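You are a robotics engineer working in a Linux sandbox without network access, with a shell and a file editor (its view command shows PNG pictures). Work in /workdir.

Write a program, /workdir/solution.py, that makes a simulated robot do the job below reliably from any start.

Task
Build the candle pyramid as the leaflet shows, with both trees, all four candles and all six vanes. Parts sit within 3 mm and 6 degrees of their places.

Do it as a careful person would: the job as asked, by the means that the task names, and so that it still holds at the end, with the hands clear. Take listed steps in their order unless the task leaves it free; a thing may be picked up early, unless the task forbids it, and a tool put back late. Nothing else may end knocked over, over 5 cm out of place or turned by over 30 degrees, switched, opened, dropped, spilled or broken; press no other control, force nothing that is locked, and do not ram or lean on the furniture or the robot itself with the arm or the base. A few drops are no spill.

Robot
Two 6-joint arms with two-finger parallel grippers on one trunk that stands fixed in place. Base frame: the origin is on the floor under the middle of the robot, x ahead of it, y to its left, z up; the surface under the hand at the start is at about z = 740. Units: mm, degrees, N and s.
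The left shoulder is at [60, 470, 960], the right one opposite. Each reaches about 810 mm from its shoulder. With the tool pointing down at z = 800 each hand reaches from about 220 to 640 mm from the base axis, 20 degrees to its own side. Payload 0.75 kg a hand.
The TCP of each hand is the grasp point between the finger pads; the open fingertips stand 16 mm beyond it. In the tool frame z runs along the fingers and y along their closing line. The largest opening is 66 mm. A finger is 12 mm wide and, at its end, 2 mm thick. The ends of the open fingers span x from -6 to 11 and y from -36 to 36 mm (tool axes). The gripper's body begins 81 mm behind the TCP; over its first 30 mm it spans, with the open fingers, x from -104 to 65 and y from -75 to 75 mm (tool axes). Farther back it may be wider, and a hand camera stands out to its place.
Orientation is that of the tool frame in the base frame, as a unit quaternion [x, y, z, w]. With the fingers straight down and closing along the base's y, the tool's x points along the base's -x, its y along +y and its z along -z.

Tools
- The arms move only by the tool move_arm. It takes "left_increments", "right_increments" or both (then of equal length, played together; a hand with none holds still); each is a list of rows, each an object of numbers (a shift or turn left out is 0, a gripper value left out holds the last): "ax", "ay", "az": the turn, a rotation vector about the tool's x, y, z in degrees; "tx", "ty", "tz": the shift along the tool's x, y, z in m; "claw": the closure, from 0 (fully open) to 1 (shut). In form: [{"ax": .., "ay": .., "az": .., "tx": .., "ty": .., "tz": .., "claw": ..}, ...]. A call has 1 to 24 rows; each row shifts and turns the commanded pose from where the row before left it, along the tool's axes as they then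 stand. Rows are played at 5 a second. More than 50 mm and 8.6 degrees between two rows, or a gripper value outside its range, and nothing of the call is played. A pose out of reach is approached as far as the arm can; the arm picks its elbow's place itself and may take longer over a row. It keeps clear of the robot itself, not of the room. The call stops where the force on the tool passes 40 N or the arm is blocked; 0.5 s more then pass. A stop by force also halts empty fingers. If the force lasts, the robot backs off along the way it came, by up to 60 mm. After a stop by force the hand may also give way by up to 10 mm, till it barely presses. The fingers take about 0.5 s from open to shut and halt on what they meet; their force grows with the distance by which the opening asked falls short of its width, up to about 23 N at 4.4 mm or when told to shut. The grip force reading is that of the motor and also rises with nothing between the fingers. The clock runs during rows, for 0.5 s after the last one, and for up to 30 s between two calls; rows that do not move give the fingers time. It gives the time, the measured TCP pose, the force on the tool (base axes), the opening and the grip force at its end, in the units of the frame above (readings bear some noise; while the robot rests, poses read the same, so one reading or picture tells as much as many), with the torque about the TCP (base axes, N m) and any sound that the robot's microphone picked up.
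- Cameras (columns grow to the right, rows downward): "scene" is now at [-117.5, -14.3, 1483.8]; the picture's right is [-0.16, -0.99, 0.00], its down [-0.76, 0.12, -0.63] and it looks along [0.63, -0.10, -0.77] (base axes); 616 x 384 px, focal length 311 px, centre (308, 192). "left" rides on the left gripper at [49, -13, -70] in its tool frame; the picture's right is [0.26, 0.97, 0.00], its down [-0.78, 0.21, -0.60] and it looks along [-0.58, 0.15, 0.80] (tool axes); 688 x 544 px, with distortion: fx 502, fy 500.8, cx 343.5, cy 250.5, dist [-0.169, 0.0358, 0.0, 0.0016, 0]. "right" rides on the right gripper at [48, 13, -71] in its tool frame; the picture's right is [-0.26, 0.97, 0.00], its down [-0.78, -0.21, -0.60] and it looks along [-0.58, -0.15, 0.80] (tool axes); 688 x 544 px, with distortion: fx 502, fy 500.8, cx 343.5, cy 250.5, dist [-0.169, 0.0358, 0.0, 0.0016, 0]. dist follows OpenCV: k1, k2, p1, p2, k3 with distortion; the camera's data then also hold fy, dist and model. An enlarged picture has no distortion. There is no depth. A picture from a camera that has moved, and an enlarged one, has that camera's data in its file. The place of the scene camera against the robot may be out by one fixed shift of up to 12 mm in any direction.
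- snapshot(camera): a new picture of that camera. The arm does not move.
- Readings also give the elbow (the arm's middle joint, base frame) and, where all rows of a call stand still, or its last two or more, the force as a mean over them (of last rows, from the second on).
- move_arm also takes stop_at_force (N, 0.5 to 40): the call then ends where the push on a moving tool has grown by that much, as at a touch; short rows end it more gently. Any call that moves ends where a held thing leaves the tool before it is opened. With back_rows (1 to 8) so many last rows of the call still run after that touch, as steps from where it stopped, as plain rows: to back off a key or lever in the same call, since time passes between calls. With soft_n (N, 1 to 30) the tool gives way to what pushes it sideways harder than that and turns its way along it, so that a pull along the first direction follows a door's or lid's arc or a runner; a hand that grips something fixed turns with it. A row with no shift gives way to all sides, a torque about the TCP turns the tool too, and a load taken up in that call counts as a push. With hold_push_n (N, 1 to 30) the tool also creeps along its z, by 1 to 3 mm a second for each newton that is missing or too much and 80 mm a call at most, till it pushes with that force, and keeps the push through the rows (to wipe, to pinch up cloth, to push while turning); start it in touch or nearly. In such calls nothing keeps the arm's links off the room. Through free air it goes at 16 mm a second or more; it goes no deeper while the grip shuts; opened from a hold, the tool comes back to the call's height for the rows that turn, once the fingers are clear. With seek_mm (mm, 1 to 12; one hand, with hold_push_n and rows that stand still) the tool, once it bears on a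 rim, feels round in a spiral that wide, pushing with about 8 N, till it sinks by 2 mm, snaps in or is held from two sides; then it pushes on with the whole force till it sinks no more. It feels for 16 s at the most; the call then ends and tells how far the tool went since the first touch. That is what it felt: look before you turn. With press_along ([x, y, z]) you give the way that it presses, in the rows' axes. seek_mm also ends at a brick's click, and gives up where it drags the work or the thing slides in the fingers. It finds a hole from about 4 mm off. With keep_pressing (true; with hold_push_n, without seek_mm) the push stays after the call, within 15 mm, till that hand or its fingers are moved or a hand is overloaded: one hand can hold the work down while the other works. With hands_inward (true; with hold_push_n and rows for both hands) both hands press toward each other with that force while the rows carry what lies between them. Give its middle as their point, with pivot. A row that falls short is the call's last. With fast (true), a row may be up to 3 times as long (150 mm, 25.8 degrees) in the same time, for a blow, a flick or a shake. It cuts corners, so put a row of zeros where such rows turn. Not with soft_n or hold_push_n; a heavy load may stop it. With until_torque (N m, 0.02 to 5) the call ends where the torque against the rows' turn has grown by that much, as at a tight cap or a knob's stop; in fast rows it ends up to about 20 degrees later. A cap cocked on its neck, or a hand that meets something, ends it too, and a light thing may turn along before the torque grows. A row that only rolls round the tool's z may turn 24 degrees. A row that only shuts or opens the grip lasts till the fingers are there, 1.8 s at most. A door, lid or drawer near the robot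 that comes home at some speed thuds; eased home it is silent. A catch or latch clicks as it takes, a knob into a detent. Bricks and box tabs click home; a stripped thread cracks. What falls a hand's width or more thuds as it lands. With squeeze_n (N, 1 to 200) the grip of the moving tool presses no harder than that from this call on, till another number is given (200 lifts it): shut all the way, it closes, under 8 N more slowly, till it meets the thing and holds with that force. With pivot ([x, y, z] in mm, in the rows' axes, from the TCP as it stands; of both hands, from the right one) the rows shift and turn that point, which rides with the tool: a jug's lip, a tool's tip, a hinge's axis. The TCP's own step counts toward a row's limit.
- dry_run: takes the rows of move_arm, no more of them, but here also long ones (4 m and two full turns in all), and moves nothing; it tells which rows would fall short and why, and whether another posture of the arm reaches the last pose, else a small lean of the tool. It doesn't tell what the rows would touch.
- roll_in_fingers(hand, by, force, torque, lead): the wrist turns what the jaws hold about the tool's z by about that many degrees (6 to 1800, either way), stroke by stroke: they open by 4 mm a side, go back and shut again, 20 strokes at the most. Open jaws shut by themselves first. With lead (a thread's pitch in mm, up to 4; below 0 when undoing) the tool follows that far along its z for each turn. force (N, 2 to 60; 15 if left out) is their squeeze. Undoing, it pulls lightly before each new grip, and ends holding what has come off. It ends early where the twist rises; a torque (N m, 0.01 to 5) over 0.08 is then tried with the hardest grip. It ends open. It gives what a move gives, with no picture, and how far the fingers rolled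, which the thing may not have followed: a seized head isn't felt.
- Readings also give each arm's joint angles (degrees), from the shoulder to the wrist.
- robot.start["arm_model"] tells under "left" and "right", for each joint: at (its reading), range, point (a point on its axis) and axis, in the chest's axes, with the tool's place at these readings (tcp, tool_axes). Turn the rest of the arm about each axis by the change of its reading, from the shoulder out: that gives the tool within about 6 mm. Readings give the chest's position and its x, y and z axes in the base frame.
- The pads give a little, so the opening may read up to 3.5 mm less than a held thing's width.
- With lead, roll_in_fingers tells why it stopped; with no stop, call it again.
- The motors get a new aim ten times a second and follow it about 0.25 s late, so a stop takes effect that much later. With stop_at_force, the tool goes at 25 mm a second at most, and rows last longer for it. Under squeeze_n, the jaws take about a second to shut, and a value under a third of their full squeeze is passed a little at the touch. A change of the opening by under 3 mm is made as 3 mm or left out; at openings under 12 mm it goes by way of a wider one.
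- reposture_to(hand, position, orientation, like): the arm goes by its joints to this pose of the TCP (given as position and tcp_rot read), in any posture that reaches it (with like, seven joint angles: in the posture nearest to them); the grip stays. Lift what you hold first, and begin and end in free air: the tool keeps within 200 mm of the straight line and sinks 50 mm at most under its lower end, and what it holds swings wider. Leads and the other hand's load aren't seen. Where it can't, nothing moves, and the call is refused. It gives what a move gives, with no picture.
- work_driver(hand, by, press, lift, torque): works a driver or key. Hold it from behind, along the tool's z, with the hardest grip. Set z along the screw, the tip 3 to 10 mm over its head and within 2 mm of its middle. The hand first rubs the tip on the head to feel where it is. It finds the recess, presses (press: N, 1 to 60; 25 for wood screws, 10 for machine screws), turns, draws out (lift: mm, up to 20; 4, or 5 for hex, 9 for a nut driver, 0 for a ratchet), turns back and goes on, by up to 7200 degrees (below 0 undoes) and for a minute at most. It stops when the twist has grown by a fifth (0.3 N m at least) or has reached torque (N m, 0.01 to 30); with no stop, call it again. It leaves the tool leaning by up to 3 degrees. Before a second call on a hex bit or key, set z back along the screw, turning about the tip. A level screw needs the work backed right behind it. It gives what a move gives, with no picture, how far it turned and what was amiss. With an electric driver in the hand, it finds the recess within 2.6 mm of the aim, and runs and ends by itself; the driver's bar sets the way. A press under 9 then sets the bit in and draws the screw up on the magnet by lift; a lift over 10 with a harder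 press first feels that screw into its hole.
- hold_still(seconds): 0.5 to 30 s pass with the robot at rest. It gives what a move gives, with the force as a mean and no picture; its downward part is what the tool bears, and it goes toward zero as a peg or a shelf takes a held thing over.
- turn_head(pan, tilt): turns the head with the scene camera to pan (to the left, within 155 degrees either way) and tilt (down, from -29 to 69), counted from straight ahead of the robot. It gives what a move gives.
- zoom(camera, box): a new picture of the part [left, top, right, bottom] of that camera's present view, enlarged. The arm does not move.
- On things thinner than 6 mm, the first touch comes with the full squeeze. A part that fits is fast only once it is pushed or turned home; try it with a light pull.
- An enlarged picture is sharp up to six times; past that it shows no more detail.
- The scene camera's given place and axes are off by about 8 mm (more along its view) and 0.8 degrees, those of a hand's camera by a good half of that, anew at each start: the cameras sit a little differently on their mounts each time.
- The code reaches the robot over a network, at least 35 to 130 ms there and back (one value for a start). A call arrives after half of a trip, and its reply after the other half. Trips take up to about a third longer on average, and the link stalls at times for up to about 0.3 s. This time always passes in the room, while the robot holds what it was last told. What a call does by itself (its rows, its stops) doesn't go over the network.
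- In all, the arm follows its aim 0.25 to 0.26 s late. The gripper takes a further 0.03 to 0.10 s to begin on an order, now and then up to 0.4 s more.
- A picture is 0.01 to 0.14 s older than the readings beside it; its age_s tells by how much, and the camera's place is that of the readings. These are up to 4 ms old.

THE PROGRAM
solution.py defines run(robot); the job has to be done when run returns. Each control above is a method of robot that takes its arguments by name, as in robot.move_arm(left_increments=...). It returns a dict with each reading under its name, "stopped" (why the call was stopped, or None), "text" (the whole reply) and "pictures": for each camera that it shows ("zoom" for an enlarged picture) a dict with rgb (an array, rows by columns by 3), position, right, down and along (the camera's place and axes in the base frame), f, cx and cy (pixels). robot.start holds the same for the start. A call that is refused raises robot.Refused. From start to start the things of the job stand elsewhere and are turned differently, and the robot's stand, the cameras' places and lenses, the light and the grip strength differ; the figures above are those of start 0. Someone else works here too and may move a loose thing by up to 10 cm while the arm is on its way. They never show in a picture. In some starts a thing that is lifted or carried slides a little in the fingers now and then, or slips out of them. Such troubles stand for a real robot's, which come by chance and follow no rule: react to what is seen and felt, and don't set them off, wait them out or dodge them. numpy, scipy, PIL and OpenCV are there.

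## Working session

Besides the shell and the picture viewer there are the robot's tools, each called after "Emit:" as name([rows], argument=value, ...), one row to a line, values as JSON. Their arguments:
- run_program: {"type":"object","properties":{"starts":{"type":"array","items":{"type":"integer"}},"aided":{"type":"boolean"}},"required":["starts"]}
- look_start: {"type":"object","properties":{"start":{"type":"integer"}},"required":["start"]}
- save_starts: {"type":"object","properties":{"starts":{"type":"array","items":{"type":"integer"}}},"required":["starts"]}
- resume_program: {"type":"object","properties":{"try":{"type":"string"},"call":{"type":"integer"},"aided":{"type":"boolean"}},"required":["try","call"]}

Start 0 reads:
time: 0.0
left_position: [287.1, -8.3, 951.3]
left_tcp_rot: [0.004, 1.0, 0.008, -0.003]
left_contact_force: [0.4, 0.6, -0.1]
left_torque: [-0.05, -0.01, 0.01]
left_opening: 66.1
left_gripper_force: 0.1
left_joint angles: [64.6, 38.5, 0.0, 52.8, 0.0, 89.7, 64.2]
left_elbow: [160.0, 259.2, 1158.0]
right_position: [358.9, -370.1, 1015.6]
right_tcp_rot: [-0.001, 1.0, -0.003, -0.006]
right_contact_force: [0.3, 0.3, -1.0]
right_torque: [0.0, 0.04, -0.01]
right_opening: 66.1
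right_gripper_force: 0.0
right_joint angles: [18.5, -7.1, 0.0, 106.6, -0.1, 81.3, 18.4]
right_elbow: [81.0, -463.0, 1265.1]
chest position: [0.0, 0.0, 960.1]
chest axes: [[1.0, 0.0, 0.0], [0.0, 1.0, 0.0], [0.0, 0.0, 1.0]]
head pan, tilt: [-9.1, 50.7]
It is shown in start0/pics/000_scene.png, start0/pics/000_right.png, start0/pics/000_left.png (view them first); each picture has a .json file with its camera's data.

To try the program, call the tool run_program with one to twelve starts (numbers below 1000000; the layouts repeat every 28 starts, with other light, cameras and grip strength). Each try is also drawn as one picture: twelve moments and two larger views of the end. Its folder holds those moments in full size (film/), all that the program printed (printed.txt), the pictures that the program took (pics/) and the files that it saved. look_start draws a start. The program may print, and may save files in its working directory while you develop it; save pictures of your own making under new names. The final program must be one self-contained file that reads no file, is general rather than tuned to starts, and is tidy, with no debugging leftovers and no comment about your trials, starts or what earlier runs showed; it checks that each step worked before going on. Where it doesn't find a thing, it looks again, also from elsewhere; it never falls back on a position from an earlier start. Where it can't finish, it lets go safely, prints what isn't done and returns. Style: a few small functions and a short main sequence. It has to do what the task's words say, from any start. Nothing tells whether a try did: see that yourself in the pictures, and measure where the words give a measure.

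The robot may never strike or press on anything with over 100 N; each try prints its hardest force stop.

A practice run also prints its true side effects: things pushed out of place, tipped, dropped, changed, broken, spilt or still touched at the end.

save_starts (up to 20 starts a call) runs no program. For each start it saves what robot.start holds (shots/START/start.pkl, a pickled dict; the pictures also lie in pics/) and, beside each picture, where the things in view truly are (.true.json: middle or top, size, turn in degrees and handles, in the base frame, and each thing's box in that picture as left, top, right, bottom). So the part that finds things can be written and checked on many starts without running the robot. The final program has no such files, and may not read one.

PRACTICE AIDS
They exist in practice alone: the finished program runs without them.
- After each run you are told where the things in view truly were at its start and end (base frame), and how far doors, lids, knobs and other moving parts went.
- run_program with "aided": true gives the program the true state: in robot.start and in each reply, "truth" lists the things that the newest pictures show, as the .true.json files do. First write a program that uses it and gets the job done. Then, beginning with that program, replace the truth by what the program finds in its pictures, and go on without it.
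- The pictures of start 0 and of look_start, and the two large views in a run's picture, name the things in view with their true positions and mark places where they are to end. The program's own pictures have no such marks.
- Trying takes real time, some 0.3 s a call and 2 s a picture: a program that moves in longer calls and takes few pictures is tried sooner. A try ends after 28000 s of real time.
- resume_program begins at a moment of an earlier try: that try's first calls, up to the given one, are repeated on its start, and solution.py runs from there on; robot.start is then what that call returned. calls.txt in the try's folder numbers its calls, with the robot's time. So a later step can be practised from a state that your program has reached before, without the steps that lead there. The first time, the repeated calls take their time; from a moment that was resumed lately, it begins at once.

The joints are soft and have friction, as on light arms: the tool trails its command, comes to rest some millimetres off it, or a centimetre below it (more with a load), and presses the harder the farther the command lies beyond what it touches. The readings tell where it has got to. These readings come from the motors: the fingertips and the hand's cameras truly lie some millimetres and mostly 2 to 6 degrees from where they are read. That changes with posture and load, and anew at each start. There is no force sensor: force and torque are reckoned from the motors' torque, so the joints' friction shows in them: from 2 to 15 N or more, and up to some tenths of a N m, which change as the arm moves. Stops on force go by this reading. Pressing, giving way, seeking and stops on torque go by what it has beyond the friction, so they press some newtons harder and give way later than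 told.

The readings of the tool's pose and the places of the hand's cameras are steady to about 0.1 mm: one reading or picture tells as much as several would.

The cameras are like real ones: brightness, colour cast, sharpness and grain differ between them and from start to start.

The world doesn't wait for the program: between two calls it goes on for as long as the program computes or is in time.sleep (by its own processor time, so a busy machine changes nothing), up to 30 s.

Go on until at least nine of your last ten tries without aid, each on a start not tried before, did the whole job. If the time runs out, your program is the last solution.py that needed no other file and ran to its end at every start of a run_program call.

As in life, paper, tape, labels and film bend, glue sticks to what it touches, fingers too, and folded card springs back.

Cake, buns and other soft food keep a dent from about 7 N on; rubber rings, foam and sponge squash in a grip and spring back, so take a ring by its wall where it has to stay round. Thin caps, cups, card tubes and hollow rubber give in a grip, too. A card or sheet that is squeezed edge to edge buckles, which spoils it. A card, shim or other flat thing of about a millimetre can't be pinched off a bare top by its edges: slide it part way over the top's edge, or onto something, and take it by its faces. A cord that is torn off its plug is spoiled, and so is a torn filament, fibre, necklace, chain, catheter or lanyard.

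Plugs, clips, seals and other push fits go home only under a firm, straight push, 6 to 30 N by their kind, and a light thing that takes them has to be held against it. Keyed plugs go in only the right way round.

```bash
cd /workdir; ls -laR . | head -50; cat start0/pics/*.json; nproc; free -g; python3 -c "import cv2, scipy, numpy; print(cv2.__version__, scipy.__version__, numpy.__version__)"; python3 --version
```

```text
.:
total 16
drwxr-xr-x  4 agent agent 4096 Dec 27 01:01 .
drwxr-xr-x 22 root  root  4096 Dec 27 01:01 ..
drwxr-xr-x  2 agent agent 4096 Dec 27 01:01 pics
drwxr-xr-x  3 agent agent 4096 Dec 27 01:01 start0

./pics:
total 8
drwxr-xr-x 2 agent agent 4096 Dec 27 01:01 .
drwxr-xr-x 4 agent agent 4096 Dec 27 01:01 ..

./start0:
total 12
drwxr-xr-x 3 agent agent 4096 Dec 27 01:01 .
drwxr-xr-x 4 agent agent 4096 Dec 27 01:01 ..
drwxr-xr-x 2 agent agent 4096 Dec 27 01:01 pics

./start0/pics:
total 1260
drwxr-xr-x 2 agent agent   4096 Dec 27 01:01 .
drwxr-xr-x 3 agent agent   4096 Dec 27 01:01 ..
-rw-r--r-- 1 agent agent    269 Jan  1  1970 000_left.json
-rw-r--r-- 1 agent agent 445598 Jan  1  1970 000_left.png
-rw-r--r-- 1 agent agent    273 Jan  1  1970 000_right.json
-rw-r--r-- 1 agent agent 508083 Jan  1  1970 000_right.png
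-rw-r--r-- 1 agent agent    198 Jan  1  1970 000_scene.json
-rw-r--r-- 1 agent agent 308031 Jan  1  1970 000_scene.png
{"position": [239.1, -22.9, 1022.1], "right": [-0.2503, 0.968, 0.0177], "down": [0.7814, 0.1912, 0.5941], "along": [0.5716, 0.1625, -0.8042], "f": 502.0, "cx": 343.5, "cy": 250.5, "fy": 500.8, "dist": [-0.169, 0.0358, 0.0, 0.0016, 0], "model": "radial", "age_s": 0.046}{"position": [312.6, -357.3, 1087.0], "right": [0.2531, 0.9675, -0.0092], "down": [0.7836, -0.1994, 0.5883], "along": [0.5673, -0.1561, -0.8085], "f": 502.0, "cx": 343.5, "cy": 250.5, "fy": 500.8, "dist": [-0.169, 0.0358, 0.0, 0.0016, 0], "model": "radial", "age_s": 0.043}{"position": [-117.5, -14.3, 1483.8], "right": [-0.1586, -0.9873, 0.0], "down": [-0.7638, 0.1227, -0.6337], "along": [0.6257, -0.1005, -0.7736], "f": 311.3, "cx": 308.0, "cy": 192.0, "age_s": 0.026}2
               total        used        free      shared  buff/cache   available
Mem:               3           0           3           0           0           3
Swap:              0           0           0
4.12.0 1.16.1 2.3.5
Python 3.13.15
```

View /workdir/start0/pics/000_scene.png

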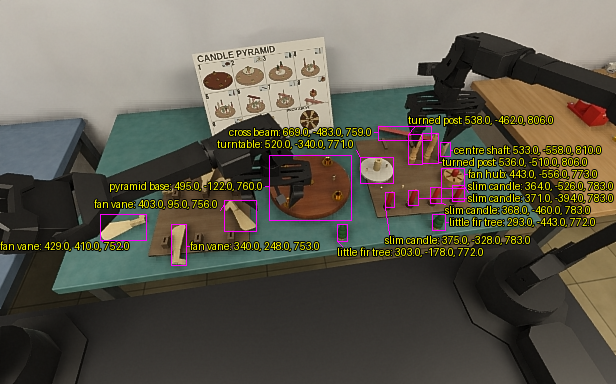

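View /workdir/start0/pics/000_right.png

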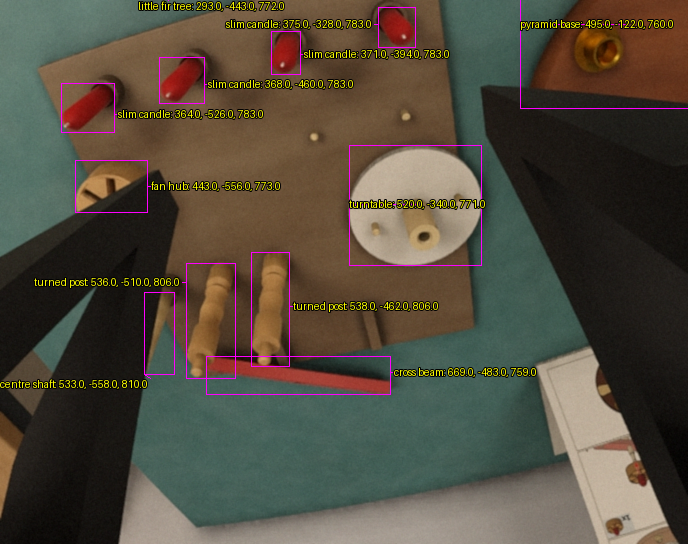

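View /workdir/start0/pics/000_left.png

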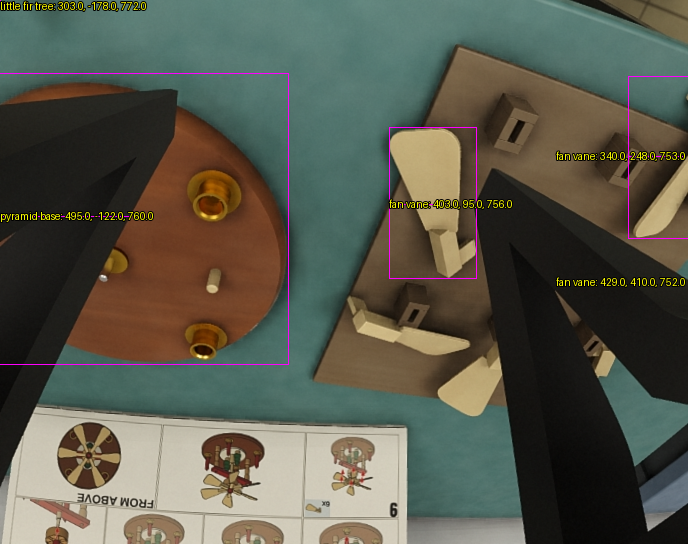

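Emit:
save_starts(starts=[0,1,2,3,4,5,6,7,8,9,10,11,12,13,14,15,16,17,18,19])

```text
shots/0: start.pkl, pics/000_scene.true.json, pics/000_right.true.json, pics/000_left.true.json
shots/1: start.pkl, pics/000_scene.true.json, pics/000_right.true.json, pics/000_left.true.json
shots/2: start.pkl, pics/000_scene.true.json, pics/000_right.true.json, pics/000_left.true.json
shots/3: start.pkl, pics/000_scene.true.json, pics/000_right.true.json, pics/000_left.true.json
shots/4: start.pkl, pics/000_scene.true.json, pics/000_right.true.json, pics/000_left.true.json
shots/5: start.pkl, pics/000_scene.true.json, pics/000_right.true.json, pics/000_left.true.json
shots/6: start.pkl, pics/000_scene.true.json, pics/000_right.true.json, pics/000_left.true.json
shots/7: start.pkl, pics/000_scene.true.json, pics/000_right.true.json, pics/000_left.true.json
shots/8: start.pkl, pics/000_scene.true.json, pics/000_right.true.json, pics/000_left.true.json
shots/9: start.pkl, pics/000_scene.true.json, pics/000_right.true.json, pics/000_left.true.json
shots/10: start.pkl, pics/000_scene.true.json, pics/000_right.true.json, pics/000_left.true.json
shots/11: start.pkl, pics/000_scene.true.json, pics/000_right.true.json, pics/000_left.true.json
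shots/12: start.pkl, pics/000_scene.true.json, pics/000_right.true.json, pics/000_left.true.json
shots/13: start.pkl, pics/000_scene.true.json, pics/000_right.true.json, pics/000_left.true.json
shots/14: start.pkl, pics/000_scene.true.json, pics/000_right.true.json, pics/000_left.true.json
shots/15: start.pkl, pics/000_scene.true.json, pics/000_right.true.json, pics/000_left.true.json
shots/16: start.pkl, pics/000_scene.true.json, pics/000_right.true.json, pics/000_left.true.json
shots/17: start.pkl, pics/000_scene.true.json, pics/000_right.true.json, pics/000_left.true.json
shots/18: start.pkl, pics/000_scene.true.json, pics/000_right.true.json, pics/000_left.true.json
shots/19: start.pkl, pics/000_scene.true.json, pics/000_right.true.json, pics/000_left.true.json
```

Emit:
save_starts(starts=[20,21,22,23,24,25,26,27])

```text
shots/20: start.pkl, pics/000_scene.true.json, pics/000_right.true.json, pics/000_left.true.json
shots/21: start.pkl, pics/000_scene.true.json, pics/000_right.true.json, pics/000_left.true.json
shots/22: start.pkl, pics/000_scene.true.json, pics/000_right.true.json, pics/000_left.true.json
shots/23: start.pkl, pics/000_scene.true.json, pics/000_right.true.json, pics/000_left.true.json
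shots/24: start.pkl, pics/000_scene.true.json, pics/000_right.true.json, pics/000_left.true.json
shots/25: start.pkl, pics/000_scene.true.json, pics/000_right.true.json, pics/000_left.true.json
shots/26: start.pkl, pics/000_scene.true.json, pics/000_right.true.json, pics/000_left.true.json
shots/27: start.pkl, pics/000_scene.true.json, pics/000_right.true.json, pics/000_left.true.json
```

Emit:
look_start(start=1)

```text
time: 0.0
left_position: [349.3, 48.4, 1035.5]
left_tcp_rot: [0.002, 1.0, 0.008, -0.004]
left_contact_force: [2.0, -2.5, 1.8]
left_torque: [0.07, 0.08, 0.0]
left_opening: 66.0
left_gripper_force: 0.0
left_joint angles: [55.6, 35.3, 0.0, 42.2, 0.0, 103.6, 55.3]
left_elbow: [186.0, 287.1, 1170.0]
right_position: [397.8, -323.4, 1039.1]
right_tcp_rot: [-0.002, 1.0, -0.002, -0.006]
right_contact_force: [-0.2, -0.7, -0.9]
right_torque: [-0.03, 0.02, 0.0]
right_opening: 66.0
right_gripper_force: 0.1
right_joint angles: [23.5, 2.2, 0.0, 91.4, 0.1, 87.2, 23.3]
right_elbow: [125.0, -442.0, 1257.0]
chest position: [0.1, -0.1, 959.8]
chest axes: [[1.0, 0.0, 0.0], [0.0, 1.0, 0.0], [0.0, 0.0, 1.0]]
head pan, tilt: [-1.7, 39.9]
pictures: runs/003_start1/pics/000_scene.png, runs/003_start1/pics/000_right.png, runs/003_start1/pics/000_left.png
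```

```bash
cd /workdir; cat shots/0/pics/000_scene.true.json; echo; python3 -c "
import pickle
d=pickle.load(open('shots/0/start.pkl','rb'))
for k,v in d.items():
    if k=='pictures':
        for c,p in v.items(): print(c,{a:(b if a!='rgb' else b.shape) for a,b in p.items()})
    else: print(k,repr(v))
"
```

```text
{"time_s": 0.0, "things": [{"name": "pyramid base", "centre": [495.0, -122.0, 760.0], "size": [250.0, 250.0, 40.0], "yaw": -89.0, "tilt": 0, "foot_top_z": [740.0, 780.0], "box": [269, 155, 351, 220]}, {"name": "slim candle", "centre": [375.0, -328.0, 783.0], "size": [14.0, 14.0, 70.0], "yaw": -93.0, "tilt": 0, "foot_top_z": [748.0, 818.0], "box": [385, 192, 394, 207]}, {"name": "slim candle", "centre": [371.0, -394.0, 783.0], "size": [14.0, 14.0, 70.0], "yaw": -93.0, "tilt": 0, "foot_top_z": [748.0, 818.0], "box": [408, 190, 418, 205]}, {"name": "slim candle", "centre": [368.0, -460.0, 783.0], "size": [14.0, 14.0, 70.0], "yaw": -93.0, "tilt": 0, "foot_top_z": [748.0, 818.0], "box": [430, 187, 441, 203]}, {"name": "slim candle", "centre": [364.0, -526.0, 783.0], "size": [14.0, 14.0, 70.0], "yaw": -93.0, "tilt": 0, "foot_top_z": [748.0, 818.0], "box": [452, 185, 464, 201]}, {"name": "turntable", "centre": [520.0, -340.0, 771.0], "size": [104.0, 104.0, 46.0], "yaw": 6.0, "tilt": 0, "foot_top_z": [748.0, 794.0], "box": [360, 157, 393, 183]}, {"name": "little fir tree", "centre": [303.0, -178.0, 772.0], "size": [28.0, 28.0, 64.0], "yaw": 135.0, "tilt": 0, "foot_top_z": [740.0, 804.0], "box": [337, 224, 347, 241]}, {"name": "little fir tree", "centre": [293.0, -443.0, 772.0], "size": [28.0, 28.0, 64.0], "yaw": -58.0, "tilt": 0, "foot_top_z": [740.0, 804.0], "box": [432, 214, 445, 230]}, {"name": "turned post", "centre": [538.0, -462.0, 806.0], "size": [20.0, 19.0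, 116.0], "yaw": -93.0, "tilt": 0, "foot_top_z": [748.0, 864.0], "box": [408, 134, 422, 164]}, {"name": "turned post", "centre": [536.0, -510.0, 806.0], "size": [20.0, 19.0, 116.0], "yaw": -93.0, "tilt": 0, "foot_top_z": [748.0, 864.0], "box": [422, 133, 438, 163]}, {"name": "cross beam", "centre": [669.0, -483.0, 759.0], "size": [180.0, 26.0, 12.0], "yaw": 57.0, "tilt": 37, "foot_top_z": [740.0, 777.0], "box": [378, 126, 431, 140]}, {"name": "centre shaft", "centre": [533.0, -558.0, 810.0], "size": [12.0, 12.0, 123.0], "yaw": -93.0, "tilt": 0, "foot_top_z": [749.0, 872.0], "box": [440, 142, 450, 156]}, {"name": "fan hub", "centre": [443.0, -556.0, 773.0], "size": [58.0, 58.0, 51.0], "yaw": 35.0, "tilt": 0, "foot_top_z": [748.0, 799.0], "box": [441, 168, 464, 188]}, {"name": "fan vane", "centre": [429.0, 410.0, 752.0], "size": [112.0, 41.0, 38.0], "yaw": 110.0, "tilt": 77, "foot_top_z": [721.0, 782.0], "box": [100, 214, 146, 240]}, {"name": "fan vane", "centre": [340.0, 248.0, 753.0], "size": [112.0, 41.0, 38.0], "yaw": 1.0, "tilt": 51, "foot_top_z": [725.0, 782.0], "box": [171, 224, 186, 265]}, {"name": "fan vane", "centre": [403.0, 95.0, 756.0], "size": [112.0, 41.0, 38.0], "yaw": -151.0, "tilt": 56, "foot_top_z": [724.0, 788.0], "box": [224, 200, 256, 231]}]}
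stopped None
text 'time: 0.0\nleft_position: [287.1, -8.3, 951.3]\nleft_tcp_rot: [0.004, 1.0, 0.008, -0.003]\nleft_contact_force: [0.4, 0.6, -0.1]\nleft_torque: [-0.05, -0.01, 0.01]\nleft_opening: 66.1\nleft_gripper_force: 0.1\nleft_joint angles: [64.6, 38.5, 0.0, 52.8, 0.0, 89.7, 64.2]\nleft_elbow: [160.0, 259.2, 1158.0]\nright_position: [358.9, -370.1, 1015.6]\nright_tcp_rot: [-0.001, 1.0, -0.003, -0.006]\nright_contact_force: [0.3, 0.3, -1.0]\nright_torque: [0.0, 0.04, -0.01]\nright_opening: 66.1\nright_gripper_force: 0.0\nright_joint angles: [18.5, -7.1, 0.0, 106.6, -0.1, 81.3, 18.4]\nright_elbow: [81.0, -463.0, 1265.1]\nchest position: [0.0, 0.0, 960.1]\nchest axes: [[1.0, 0.0, 0.0], [0.0, 1.0, 0.0], [0.0, 0.0, 1.0]]\nhead pan, tilt: [-9.1, 50.7]'
time 0.0
left_position [287.1, -8.3, 951.3]
left_tcp_rot [0.004, 1.0, 0.008, -0.003]
left_contact_force [0.4, 0.6, -0.1]
left_torque [-0.05, -0.01, 0.01]
left_opening 66.1
left_gripper_force 0.1
left_joint angles [64.6, 38.5, 0.0, 52.8, 0.0, 89.7, 64.2]
left_elbow [160.0, 259.2, 1158.0]
right_position [358.9, -370.1, 1015.6]
right_tcp_rot [-0.001, 1.0, -0.003, -0.006]
right_contact_force [0.3, 0.3, -1.0]
right_torque [0.0, 0.04, -0.01]
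right_opening 66.1
right_gripper_force 0.0
right_joint angles [18.5, -7.1, 0.0, 106.6, -0.1, 81.3, 18.4]
right_elbow [81.0, -463.0, 1265.1]
chest position [0.0, 0.0, 960.1]
chest axes [[1.0, 0.0, 0.0], [0.0, 1.0, 0.0], [0.0, 0.0, 1.0]]
head pan, tilt [-9.1, 50.7]
scene {'position': array([-117.5,  -14.3, 1483.8]), 'right': array([-0.1586, -0.9873,  0.    ]), 'down': array([-0.7638,  0.1227, -0.6337]), 'along': array([ 0.6257, -0.1005, -0.7736]), 'f': 311.3, 'cx': 308.0, 'cy': 192.0, 'age_s': 0.026, 'rgb': (384, 616, 3)}
right {'position': array([ 312.6, -357.3, 1087. ]), 'right': array([ 0.2531,  0.9675, -0.0092]), 'down': array([ 0.7836, -0.1994,  0.5883]), 'along': array([ 0.5673, -0.1561, -0.8085]), 'f': 502.0, 'cx': 343.5, 'cy': 250.5, 'fy': 500.8, 'dist': array([-0.169 ,  0.0358,  0.    ,  0.0016,  0.    ]), 'model': 'radial', 'age_s': 0.043, 'rgb': (544, 688, 3)}
left {'position': array([ 239.1,  -22.9, 1022.1]), 'right': array([-0.2503,  0.968 ,  0.0177]), 'down': array([0.7814, 0.1912, 0.5941]), 'along': array([ 0.5716,  0.1625, -0.8042]), 'f': 502.0, 'cx': 343.5, 'cy': 250.5, 'fy': 500.8, 'dist': array([-0.169 ,  0.0358,  0.    ,  0.0016,  0.    ]), 'model': 'radial', 'age_s': 0.046, 'rgb': (544, 688, 3)}
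arm_model {'left': {'at': [64.59, 38.48, 0.0, 52.82, 0.03, 89.75, 64.16], 'range': [[-175.0, 175.0], [-104.0, 70.0], [0.0, 0.0], [2.0, 178.0], [-175.0, 175.0], [-105.0, 126.0], [-175.0, 175.0]], 'point': [[60.0, 470.0, -48.1], [60.0, 470.0, 0.0], [60.0, 470.0, 0.0], [160.1, 259.3, 197.8], [245.9, 78.7, 193.3], [288.8, -11.6, 191.0], [287.9, -9.9, 86.3]], 'axis': [[0.0, 0.0, -1.0], [0.9032, 0.4291, 0.0], [0.0, 0.0, 0.0], [0.9032, 0.4291, 0.0], [-0.429, 0.903, 0.0226], [0.9032, 0.4291, -0.0006], [0.0084, -0.0162, 0.9998]], 'slides': [False, False, False, False, False, False, False], 'tcp': [287.2, -8.4, -8.7], 'tool_axes': [[-0.9999, 0.0067, 0.0077], [0.0068, 0.9998, 0.0162], [-0.0076, 0.0162, -0.9998]]}, 'right': {'at': [18.53, -7.1, 0.0, 106.63, -0.1, 81.28, 18.36], 'range': [[-175.0, 175.0], [-104.0, 70.0], [0.0, 0.0], [2.0, 178.0], [-175.0, 175.0], [-105.0, 126.0], [-175.0, 175.0]], 'point': [[60.0, -470.0, -48.0], [60.0, -470.0, 0.0], [60.0, -470.0, 0.0], [80.9, -463.0, 305.1], [267.9, -400.3, 271.9], [361.4, -369.0, 255.4], [360.0, -369.6, 150.6]], 'axis': [[0.0, 0.0, 1.0], [-0.3178, 0.9482, 0.0], [0.0, 0.0, 0.0], [-0.3178, 0.9482, 0.0], [0.9351, 0.3134, -0.1656], [-0.3181, 0.9481, -0.0018], [-0.0129, -0.0062, -0.9999]], 'slides': [False, False, False, False, False, False, False], 'tcp': [358.9, -370.2, 55.6], 'tool_axes': [[-0.9999, -0.0023, 0.0121], [-0.0024, 1.0, -0.0062], [-0.0121, -0.0062, -0.9999]]}}
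```

View /workdir/runs/003_start1/pics/000_scene.png

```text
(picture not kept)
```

View /workdir/runs/003_start1/pics/000_right.png

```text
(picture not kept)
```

View /workdir/runs/003_start1/pics/000_left.png

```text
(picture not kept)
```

```bash
cd /workdir; python3 - <<'E'
import json,glob
for s in range(28):
    th={}
    for c in ['scene','right','left']:
        d=json.load(open(f'shots/{s}/pics/000_{c}.true.json'))
        for t in d['things']:
            th[(t['name'],tuple(t['centre']))]=t
    print('==',s)
    for k,t in sorted(th.items()):
        if t['name'] in('slim candle','turned post'): continue
        print('  ',t['name'],t['centre'],t['yaw'],t['tilt'],t['foot_top_z'], {a:b for a,b in t.items() if a not in('name','centre','yaw','tilt','foot_top_z','box','size')} or '')
E
```

```text
== 0
   centre shaft [533.0, -558.0, 810.0] -93.0 0 [749.0, 872.0] 
   cross beam [669.0, -483.0, 759.0] 57.0 37 [740.0, 777.0] 
   fan hub [443.0, -556.0, 773.0] 35.0 0 [748.0, 799.0] 
   fan vane [340.0, 248.0, 753.0] 1.0 51 [725.0, 782.0] 
   fan vane [403.0, 95.0, 756.0] -151.0 56 [724.0, 788.0] 
   fan vane [429.0, 410.0, 752.0] 110.0 77 [721.0, 782.0] 
   little fir tree [293.0, -443.0, 772.0] -58.0 0 [740.0, 804.0] 
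   little fir tree [303.0, -178.0, 772.0] 135.0 0 [740.0, 804.0] 
   pyramid base [495.0, -122.0, 760.0] -89.0 0 [740.0, 780.0] 
   turntable [520.0, -340.0, 771.0] 6.0 0 [748.0, 794.0] 
== 1
   centre shaft [518.0, -476.0, 810.0] -90.0 0 [749.0, 872.0] 
   cross beam [704.0, -378.0, 746.0] -108.0 0 [740.0, 752.0] 
   fan hub [445.0, -452.0, 773.0] -5.0 0 [748.0, 799.0] 
   fan vane [339.0, 392.0, 755.0] -103.0 17 [719.0, 791.0] 
   fan vane [414.0, 321.0, 768.0] -3.0 2 [747.0, 790.0] 
   fan vane [470.0, 161.0, 756.0] 74.0 72 [722.0, 790.0] 
   little fir tree [418.0, -566.0, 772.0] -9.0 0 [740.0, 804.0] 
   little fir tree [557.0, -489.0, 780.0] -28.0 0 [748.0, 812.0] 
   pyramid base [518.0, -45.0, 760.0] 91.0 0 [740.0, 780.0] 
   turntable [517.0, -267.0, 771.0] -177.0 0 [748.0, 794.0] 
== 2
   centre shaft [439.0, -459.0, 810.0] -92.0 0 [749.0, 872.0] 
   cross beam [379.0, -520.0, 752.0] -104.0 4 [740.0, 763.0] 
   fan hub [509.0, -499.0, 771.0] -59.0 12 [738.0, 805.0] 
   fan vane [225.0, 183.0, 751.0] 123.0 135 [713.0, 789.0] 
   fan vane [411.0, 144.0, 754.0] -11.0 22 [715.0, 792.0] 
   fan vane [570.0, 208.0, 753.0] -131.0 49 [715.0, 791.0] 
   little fir tree [395.0, -373.0, 780.0] 49.0 0 [748.0, 812.0] 
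   little fir tree [457.0, -220.0, 780.0] 58.0 0 [748.0, 812.0] 
   pyramid base [479.0, -38.0, 760.0] 2.0 0 [740.0, 780.0] 
   turntable [272.0, -26.0, 763.0] 93.0 0 [740.0, 786.0] 
== 3
   centre shaft [510.0, -456.0, 810.0] -90.0 0 [749.0, 872.0] 
   cross beam [600.0, -261.0, 761.0] 95.0 6 [745.0, 777.0] 
   fan hub [393.0, -446.0, 773.0] -9.0 0 [748.0, 799.0] 
   fan vane [298.0, 275.0, 765.0] 173.0 28 [738.0, 792.0] 
   fan vane [364.0, 478.0, 752.0] -157.0 77 [721.0, 782.0] 
   fan vane [616.0, 93.0, 752.0] 77.0 77 [721.0, 782.0] 
   little fir tree [263.0, -390.0, 772.0] 31.0 0 [740.0, 804.0] 
   little fir tree [609.0, -546.0, 752.0] 176.0 97 [729.0, 776.0] 
   pyramid base [400.0, -38.0, 760.0] -88.0 0 [740.0, 780.0] 
   turntable [504.0, -267.0, 771.0] -90.0 0 [748.0, 794.0] 
== 4
   centre shaft [468.0, -476.0, 810.0] -90.0 0 [749.0, 872.0] 
   cross beam [593.0, -484.0, 755.0] -53.0 6 [740.0, 771.0] 
   fan hub [458.0, -575.0, 765.0] 32.0 0 [740.0, 791.0] 
   fan vane [293.0, 372.0, 763.0] -123.0 25 [732.0, 795.0] 
   fan vane [303.0, 164.0, 761.0] 27.0 10 [732.0, 790.0] 
   fan vane [341.0, 262.0, 768.0] -1.0 2 [747.0, 790.0] 
   little fir tree [349.0, -329.0, 780.0] -86.0 0 [748.0, 812.0] 
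   little fir tree [413.0, -397.0, 780.0] -25.0 0 [748.0, 812.0] 
   pyramid base [426.0, -53.0, 760.0] -91.0 0 [740.0, 780.0] 
   turntable [463.0, -287.0, 771.0] -90.0 0 [748.0, 794.0] 
== 5
   centre shaft [518.0, -476.0, 810.0] -90.0 0 [749.0, 872.0] 
   cross beam [568.0, -431.0, 754.0] -87.0 0 [748.0, 760.0] 
   fan hub [425.0, -452.0, 773.0] 4.0 0 [748.0, 799.0] 
   fan vane [385.0, 308.0, 765.0] 146.0 28 [738.0, 792.0] 
   fan vane [412.0, 153.0, 768.0] 4.0 2 [747.0, 790.0] 
   fan vane [412.0, 216.0, 755.0] -1.0 31 [717.0, 793.0] 
   little fir tree [493.0, -290.0, 780.0] 117.0 0 [748.0, 812.0] 
   little fir tree [693.0, -387.0, 772.0] 33.0 0 [740.0, 804.0] 
   pyramid base [517.0, -58.0, 760.0] 8.0 0 [740.0, 780.0] 
   turntable [462.0, -557.0, 763.0] -89.0 0 [740.0, 786.0] 
== 6
   centre shaft [413.0, -594.0, 810.0] -89.0 0 [749.0, 872.0] 
   cross beam [365.0, -631.0, 750.0] 0.0 21 [740.0, 761.0] 
   fan hub [627.0, -540.0, 765.0] -39.0 0 [740.0, 791.0] 
   fan vane [242.0, 215.0, 752.0] 137.0 42 [712.0, 793.0] 
   fan vane [262.0, 93.0, 765.0] 164.0 28 [738.0, 792.0] 
   fan vane [351.0, 392.0, 752.0] 146.0 77 [721.0, 782.0] 
   little fir tree [228.0, -94.0, 772.0] 167.0 0 [740.0, 804.0] 
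   little fir tree [611.0, -414.0, 772.0] 152.0 0 [740.0, 804.0] 
   pyramid base [432.0, -137.0, 760.0] 87.0 0 [740.0, 780.0] 
   turntable [402.0, -389.0, 771.0] -14.0 0 [748.0, 794.0] 
== 7
   centre shaft [518.0, -376.0, 810.0] -90.0 0 [749.0, 872.0] 
   cross beam [611.0, -354.0, 759.0] 67.0 6 [743.0, 775.0] 
   fan hub [525.0, -496.0, 765.0] -163.0 0 [740.0, 791.0] 
   fan vane [301.0, 69.0, 752.0] -102.0 77 [721.0, 782.0] 
   fan vane [389.0, 466.0, 752.0] 83.0 34 [710.0, 793.0] 
   fan vane [560.0, 452.0, 768.0] 0.0 2 [747.0, 790.0] 
   little fir tree [304.0, -277.0, 772.0] -10.0 0 [740.0, 804.0] 
   little fir tree [420.0, -270.0, 780.0] -5.0 0 [748.0, 812.0] 
   pyramid base [477.0, 79.0, 760.0] -179.0 0 [740.0, 780.0] 
   turntable [513.0, -187.0, 771.0] -90.0 0 [748.0, 794.0] 
== 8
   centre shaft [518.0, -426.0, 810.0] -90.0 0 [749.0, 872.0] 
   cross beam [596.0, -478.0, 750.0] 170.0 19 [740.0, 760.0] 
   fan hub [544.0, -232.0, 773.0] -4.0 0 [748.0, 799.0] 
   fan vane [352.0, 205.0, 762.0] 54.0 25 [732.0, 793.0] 
   fan vane [397.0, 483.0, 756.0] -86.0 78 [722.0, 791.0] 
   fan vane [406.0, 321.0, 768.0] -2.0 2 [747.0, 790.0] 
   little fir tree [304.0, -220.0, 772.0] -22.0 0 [740.0, 804.0] 
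   little fir tree [431.0, -488.0, 772.0] 81.0 0 [740.0, 804.0] 
   pyramid base [432.0, -6.0, 760.0] -87.0 0 [740.0, 780.0] 
   turntable [758.0, -327.0, 763.0] -90.0 0 [740.0, 786.0] 
== 9
   centre shaft [468.0, -426.0, 810.0] -90.0 0 [749.0, 872.0] 
   cross beam [558.0, -310.0, 764.0] -90.0 0 [758.0, 770.0] 
   fan hub [707.0, -298.0, 765.0] 72.0 0 [740.0, 791.0] 
   fan vane [254.0, 2.0, 752.0] -103.0 77 [721.0, 782.0] 
   fan vane [341.0, 507.0, 752.0] -33.0 77 [721.0, 782.0] 
   fan vane [355.0, 372.0, 757.0] 0.0 49 [724.0, 790.0] 
   little fir tree [314.0, -500.0, 772.0] -129.0 0 [740.0, 804.0] 
   little fir tree [549.0, -436.0, 780.0] -82.0 0 [748.0, 812.0] 
   pyramid base [482.0, 30.0, 760.0] 3.0 0 [740.0, 780.0] 
   turntable [463.0, -237.0, 771.0] -90.0 0 [748.0, 794.0] 
== 10
   centre shaft [518.0, -376.0, 810.0] -90.0 0 [749.0, 872.0] 
   cross beam [608.0, -260.0, 764.0] -90.0 0 [758.0, 770.0] 
   fan hub [450.0, -511.0, 765.0] 158.0 0 [740.0, 791.0] 
   fan vane [329.0, 232.0, 752.0] 122.0 77 [721.0, 782.0] 
   fan vane [526.0, 207.0, 752.0] -15.0 77 [721.0, 782.0] 
   fan vane [551.0, 548.0, 752.0] -43.0 77 [721.0, 782.0] 
   little fir tree [443.0, -453.0, 758.0] 139.0 75 [733.0, 783.0] 
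   little fir tree [623.0, -387.0, 780.0] -178.0 0 [748.0, 812.0] 
   pyramid base [440.0, 39.0, 760.0] -93.0 0 [740.0, 780.0] 
   turntable [749.0, -251.0, 763.0] 57.0 0 [740.0, 786.0] 
== 11
   centre shaft [490.0, -435.0, 810.0] -89.0 0 [749.0, 872.0] 
   cross beam [606.0, -373.0, 760.0] 24.0 31 [748.0, 772.0] 
   fan hub [481.0, -565.0, 765.0] -7.0 0 [740.0, 791.0] 
   fan vane [287.0, 105.0, 752.0] 53.0 77 [721.0, 782.0] 
   fan vane [349.0, 402.0, 768.0] 0.0 2 [747.0, 790.0] 
   fan vane [457.0, 509.0, 754.0] 42.0 151 [721.0, 786.0] 
   little fir tree [251.0, -369.0, 772.0] -160.0 0 [740.0, 804.0] 
   little fir tree [574.0, -130.0, 772.0] -76.0 0 [740.0, 804.0] 
   pyramid base [482.0, 36.0, 760.0] -89.0 0 [740.0, 780.0] 
   turntable [481.0, -246.0, 771.0] -89.0 0 [748.0, 794.0] 
== 12
   centre shaft [518.0, -476.0, 810.0] -90.0 0 [749.0, 872.0] 
   cross beam [671.0, -431.0, 752.0] -163.0 4 [740.0, 764.0] 
   fan hub [333.0, -573.0, 765.0] 129.0 0 [740.0, 791.0] 
   fan vane [398.0, 161.0, 768.0] 1.0 2 [747.0, 790.0] 
   fan vane [399.0, 354.0, 753.0] 60.0 49 [715.0, 791.0] 
   fan vane [510.0, 436.0, 752.0] 77.0 77 [721.0, 782.0] 
   little fir tree [440.0, -475.0, 780.0] -93.0 0 [748.0, 812.0] 
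   little fir tree [685.0, -255.0, 772.0] 128.0 0 [740.0, 804.0] 
   pyramid base [493.0, -51.0, 760.0] -173.0 0 [740.0, 780.0] 
   turntable [513.0, -287.0, 771.0] -90.0 0 [748.0, 794.0] 
== 13
   centre shaft [510.0, -367.0, 810.0] -89.0 0 [749.0, 872.0] 
   cross beam [625.0, 26.0, 746.0] -88.0 0 [740.0, 752.0] 
   fan hub [520.0, -453.0, 765.0] -44.0 0 [740.0, 791.0] 
   fan vane [309.0, 240.0, 752.0] 120.0 77 [721.0, 782.0] 
   fan vane [405.0, 365.0, 768.0] -7.0 2 [747.0, 790.0] 
   fan vane [541.0, 515.0, 756.0] -93.0 78 [722.0, 791.0] 
   little fir tree [607.0, -223.0, 780.0] 157.0 0 [748.0, 812.0] 
   little fir tree [612.0, -385.0, 780.0] -79.0 0 [748.0, 812.0] 
   pyramid base [451.0, 50.0, 760.0] -85.0 0 [740.0, 780.0] 
   turntable [500.0, -179.0, 771.0] -89.0 0 [748.0, 794.0] 
== 14
   centre shaft [439.0, -508.0, 810.0] -94.0 0 [749.0, 872.0] 
   cross beam [509.0, -499.0, 758.0] -96.0 6 [742.0, 774.0] 
   fan hub [355.0, -475.0, 773.0] 79.0 0 [748.0, 799.0] 
   fan vane [375.0, 218.0, 768.0] -3.0 2 [747.0, 790.0] 
   fan vane [379.0, 303.0, 768.0] -3.0 2 [747.0, 790.0] 
   fan vane [400.0, 443.0, 755.0] -137.0 65 [722.0, 788.0] 
   little fir tree [385.0, -402.0, 780.0] 129.0 0 [748.0, 812.0] 
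   little fir tree [713.0, -330.0, 772.0] 54.0 0 [740.0, 804.0] 
   pyramid base [410.0, -76.0, 760.0] -98.0 0 [740.0, 780.0] 
   turntable [409.0, -308.0, 771.0] -101.0 0 [748.0, 794.0] 
== 15
   centre shaft [468.0, -376.0, 810.0] -90.0 0 [749.0, 872.0] 
   cross beam [604.0, -276.0, 753.0] 5.0 4 [740.0, 766.0] 
   fan hub [421.0, -131.0, 773.0] 171.0 0 [748.0, 799.0] 
   fan vane [293.0, 567.0, 752.0] -85.0 77 [721.0, 782.0] 
   fan vane [381.0, 398.0, 760.0] 167.0 77 [729.0, 790.0] 
   fan vane [469.0, 583.0, 752.0] 26.0 77 [721.0, 782.0] 
   little fir tree [279.0, -92.0, 772.0] 24.0 0 [740.0, 804.0] 
   little fir tree [392.0, -440.0, 772.0] 86.0 0 [740.0, 804.0] 
   pyramid base [428.0, 80.0, 760.0] 175.0 0 [740.0, 780.0] 
   turntable [540.0, -149.0, 771.0] -84.0 0 [748.0, 794.0] 
== 16
   centre shaft [490.0, -516.0, 810.0] -90.0 0 [749.0, 872.0] 
   cross beam [640.0, -438.0, 752.0] 131.0 5 [740.0, 763.0] 
   fan hub [376.0, -403.0, 773.0] -83.0 0 [748.0, 799.0] 
   fan vane [238.0, 100.0, 744.0] 171.0 40 [695.0, 793.0] 
   fan vane [328.0, 232.0, 761.0] 175.0 10 [732.0, 790.0] 
   fan vane [329.0, 297.0, 768.0] -1.0 2 [747.0, 790.0] 
   little fir tree [286.0, -575.0, 772.0] 133.0 0 [740.0, 804.0] 
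   little fir tree [558.0, -594.0, 772.0] 174.0 0 [740.0, 804.0] 
   pyramid base [387.0, -85.0, 760.0] -173.0 0 [740.0, 780.0] 
   turntable [595.0, -284.0, 771.0] -3.0 0 [748.0, 794.0] 
== 17
   centre shaft [568.0, -426.0, 810.0] -90.0 0 [749.0, 872.0] 
   cross beam [681.0, -220.0, 760.0] -98.0 6 [744.0, 776.0] 
   fan hub [474.0, -432.0, 773.0] -128.0 0 [748.0, 799.0] 
   fan vane [453.0, 309.0, 765.0] -172.0 28 [738.0, 792.0] 
   fan vane [503.0, 385.0, 768.0] 2.0 2 [747.0, 790.0] 
   fan vane [509.0, 215.0, 768.0] 2.0 2 [747.0, 790.0] 
   little fir tree [355.0, -40.0, 772.0] 66.0 0 [740.0, 804.0] 
   little fir tree [749.0, -414.0, 772.0] 157.0 0 [740.0, 804.0] 
   pyramid base [518.0, 0.0, 760.0] -90.0 0 [740.0, 780.0] 
   turntable [563.0, -213.0, 771.0] -14.0 0 [748.0, 794.0] 
== 18
   centre shaft [619.0, -511.0, 810.0] -83.0 0 [749.0, 872.0] 
   cross beam [765.0, -438.0, 751.0] 74.0 6 [740.0, 762.0] 
   fan hub [544.0, -498.0, 773.0] 167.0 0 [748.0, 799.0] 
   fan vane [453.0, 152.0, 757.0] 100.0 9 [733.0, 782.0] 
   fan vane [484.0, 249.0, 768.0] -8.0 2 [747.0, 790.0] 
   fan vane [496.0, 333.0, 768.0] -8.0 2 [747.0, 790.0] 
   little fir tree [347.0, -264.0, 772.0] 44.0 0 [740.0, 804.0] 
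   little fir tree [466.0, -337.0, 780.0] -65.0 0 [748.0, 812.0] 
   pyramid base [518.0, -100.0, 760.0] -90.0 0 [740.0, 780.0] 
   turntable [592.0, -324.0, 771.0] -83.0 0 [748.0, 794.0] 
== 19
   centre shaft [524.0, -414.0, 810.0] -92.0 0 [749.0, 872.0] 
   cross beam [673.0, -304.0, 757.0] -55.0 7 [740.0, 775.0] 
   fan hub [586.0, -435.0, 773.0] 174.0 0 [748.0, 799.0] 
   fan vane [294.0, 484.0, 758.0] 47.0 117 [721.0, 795.0] 
   fan vane [382.0, 277.0, 760.0] 169.0 77 [729.0, 790.0] 
   fan vane [590.0, 495.0, 752.0] -10.0 77 [721.0, 782.0] 
   little fir tree [301.0, -337.0, 772.0] 122.0 0 [740.0, 804.0] 
   little fir tree [403.0, -484.0, 772.0] 152.0 0 [740.0, 804.0] 
   pyramid base [519.0, -8.0, 760.0] 2.0 0 [740.0, 780.0] 
   turntable [524.0, -225.0, 771.0] -92.0 0 [748.0, 794.0] 
== 20
   centre shaft [468.0, -426.0, 810.0] -90.0 0 [749.0, 872.0] 
   cross beam [620.0, -281.0, 752.0] 21.0 4 [740.0, 764.0] 
   fan hub [437.0, -514.0, 765.0] 96.0 0 [740.0, 791.0] 
   fan vane [353.0, 220.0, 760.0] -13.0 77 [729.0, 790.0] 
   fan vane [385.0, 367.0, 760.0] -4.0 77 [729.0, 790.0] 
   fan vane [385.0, 524.0, 752.0] -11.0 77 [721.0, 782.0] 
   little fir tree [363.0, -327.0, 780.0] 8.0 0 [748.0, 812.0] 
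   little fir tree [590.0, -2.0, 772.0] -20.0 0 [740.0, 804.0] 
   pyramid base [387.0, 2.0, 760.0] 2.0 0 [740.0, 780.0] 
   turntable [463.0, -237.0, 771.0] -90.0 0 [748.0, 794.0] 
== 21
   centre shaft [493.0, -415.0, 810.0] -85.0 0 [749.0, 872.0] 
   cross beam [572.0, -291.0, 764.0] -85.0 0 [758.0, 770.0] 
   fan hub [387.0, -336.0, 773.0] 100.0 0 [748.0, 799.0] 
   fan vane [338.0, 201.0, 754.0] -139.0 69 [727.0, 782.0] 
   fan vane [339.0, 327.0, 768.0] -2.0 2 [747.0, 790.0] 
   fan vane [487.0, 507.0, 752.0] 157.0 77 [721.0, 782.0] 
   little fir tree [252.0, -387.0, 772.0] 113.0 0 [740.0, 804.0] 
   little fir tree [681.0, -301.0, 752.0] -52.0 97 [732.0, 773.0] 
   pyramid base [418.0, 0.0, 760.0] -90.0 0 [740.0, 780.0] 
   turntable [471.0, -227.0, 771.0] -85.0 0 [748.0, 794.0] 
== 22
   centre shaft [600.0, -524.0, 810.0] -90.0 0 [749.0, 872.0] 
   cross beam [726.0, -413.0, 757.0] 140.0 9 [740.0, 773.0] 
   fan hub [581.0, -323.0, 773.0] -16.0 0 [748.0, 799.0] 
   fan vane [363.0, 347.0, 748.0] -148.0 40 [712.0, 784.0] 
   fan vane [435.0, 229.0, 761.0] 157.0 10 [732.0, 789.0] 
   fan vane [683.0, 369.0, 752.0] 172.0 77 [721.0, 782.0] 
   little fir tree [360.0, -296.0, 772.0] -168.0 0 [740.0, 804.0] 
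   little fir tree [683.0, -308.0, 780.0] 169.0 0 [748.0, 812.0] 
   pyramid base [512.0, -71.0, 760.0] 176.0 0 [740.0, 780.0] 
   turntable [661.0, -639.0, 763.0] -32.0 0 [740.0, 786.0] 
== 23
   centre shaft [593.0, -519.0, 810.0] -96.0 0 [749.0, 872.0] 
   cross beam [730.0, -506.0, 746.0] -96.0 0 [740.0, 752.0] 
   fan hub [452.0, -546.0, 770.0] 100.0 11 [739.0, 802.0] 
   fan vane [392.0, 227.0, 752.0] -99.0 77 [721.0, 782.0] 
   fan vane [526.0, 195.0, 760.0] -127.0 77 [729.0, 790.0] 
   fan vane [613.0, 468.0, 752.0] -131.0 77 [721.0, 782.0] 
   little fir tree [532.0, -444.0, 780.0] 161.0 0 [748.0, 812.0] 
   little fir tree [774.0, -249.0, 772.0] -54.0 0 [740.0, 804.0] 
   pyramid base [570.0, -57.0, 760.0] 85.0 0 [740.0, 780.0] 
   turntable [597.0, -282.0, 771.0] 3.0 0 [748.0, 794.0] 
== 24
   centre shaft [456.0, -599.0, 810.0] -88.0 0 [749.0, 872.0] 
   cross beam [568.0, -609.0, 754.0] -148.0 0 [748.0, 760.0] 
   fan hub [362.0, -647.0, 770.0] -69.0 10 [739.0, 802.0] 
   fan vane [275.0, 187.0, 762.0] -76.0 11 [736.0, 788.0] 
   fan vane [399.0, 50.0, 753.0] -83.0 49 [715.0, 791.0] 
   fan vane [620.0, 31.0, 750.0] -1.0 61 [723.0, 777.0] 
   little fir tree [337.0, -527.0, 780.0] 57.0 0 [748.0, 812.0] 
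   little fir tree [628.0, -509.0, 772.0] -86.0 0 [740.0, 804.0] 
   pyramid base [378.0, -166.0, 760.0] -95.0 0 [740.0, 780.0] 
   turntable [444.0, -410.0, 771.0] -88.0 0 [748.0, 794.0] 
== 25
   centre shaft [468.0, -426.0, 810.0] -90.0 0 [749.0, 872.0] 
   cross beam [558.0, -433.0, 754.0] 49.0 0 [748.0, 760.0] 
   fan hub [395.0, -516.0, 765.0] 12.0 0 [740.0, 791.0] 
   fan vane [297.0, 475.0, 755.0] 111.0 76 [729.0, 781.0] 
   fan vane [308.0, 201.0, 762.0] 75.0 27 [731.0, 794.0] 
   fan vane [409.0, 176.0, 754.0] -6.0 61 [723.0, 786.0] 
   little fir tree [236.0, -112.0, 772.0] -25.0 0 [740.0, 804.0] 
   little fir tree [601.0, -83.0, 772.0] 111.0 0 [740.0, 804.0] 
   pyramid base [418.0, 0.0, 760.0] -90.0 0 [740.0, 780.0] 
   turntable [482.0, -209.0, 771.0] -75.0 0 [748.0, 794.0] 
== 26
   centre shaft [514.0, -377.0, 810.0] -89.0 0 [749.0, 872.0] 
   cross beam [673.0, -148.0, 746.0] 92.0 0 [740.0, 752.0] 
   fan hub [582.0, -420.0, 770.0] -17.0 10 [739.0, 802.0] 
   fan vane [328.0, 525.0, 757.0] -104.0 78 [722.0, 792.0] 
   fan vane [394.0, 367.0, 768.0] -2.0 2 [747.0, 790.0] 
   fan vane [413.0, 250.0, 755.0] 92.0 65 [722.0, 788.0] 
   little fir tree [309.0, 177.0, 772.0] -67.0 0 [740.0, 804.0] 
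   little fir tree [318.0, -57.0, 772.0] -50.0 0 [740.0, 804.0] 
   pyramid base [491.0, 34.0, 760.0] -96.0 0 [740.0, 780.0] 
   turntable [505.0, -188.0, 771.0] -89.0 0 [748.0, 794.0] 
== 27
   centre shaft [468.0, -376.0, 810.0] -90.0 0 [749.0, 872.0] 
   cross beam [634.0, -171.0, 746.0] 98.0 0 [740.0, 752.0] 
   fan hub [370.0, -371.0, 773.0] -49.0 0 [748.0, 799.0] 
   fan vane [244.0, 187.0, 752.0] -109.0 77 [721.0, 782.0] 
   fan vane [275.0, 503.0, 752.0] 80.0 77 [721.0, 782.0] 
   fan vane [393.0, 266.0, 757.0] 171.0 100 [725.0, 788.0] 
   little fir tree [238.0, -130.0, 772.0] -48.0 0 [740.0, 804.0] 
   little fir tree [515.0, -399.0, 780.0] 57.0 0 [748.0, 812.0] 
   pyramid base [434.0, 49.0, 760.0] -87.0 0 [740.0, 780.0] 
   turntable [463.0, -187.0, 771.0] -90.0 0 [748.0, 794.0] 
```

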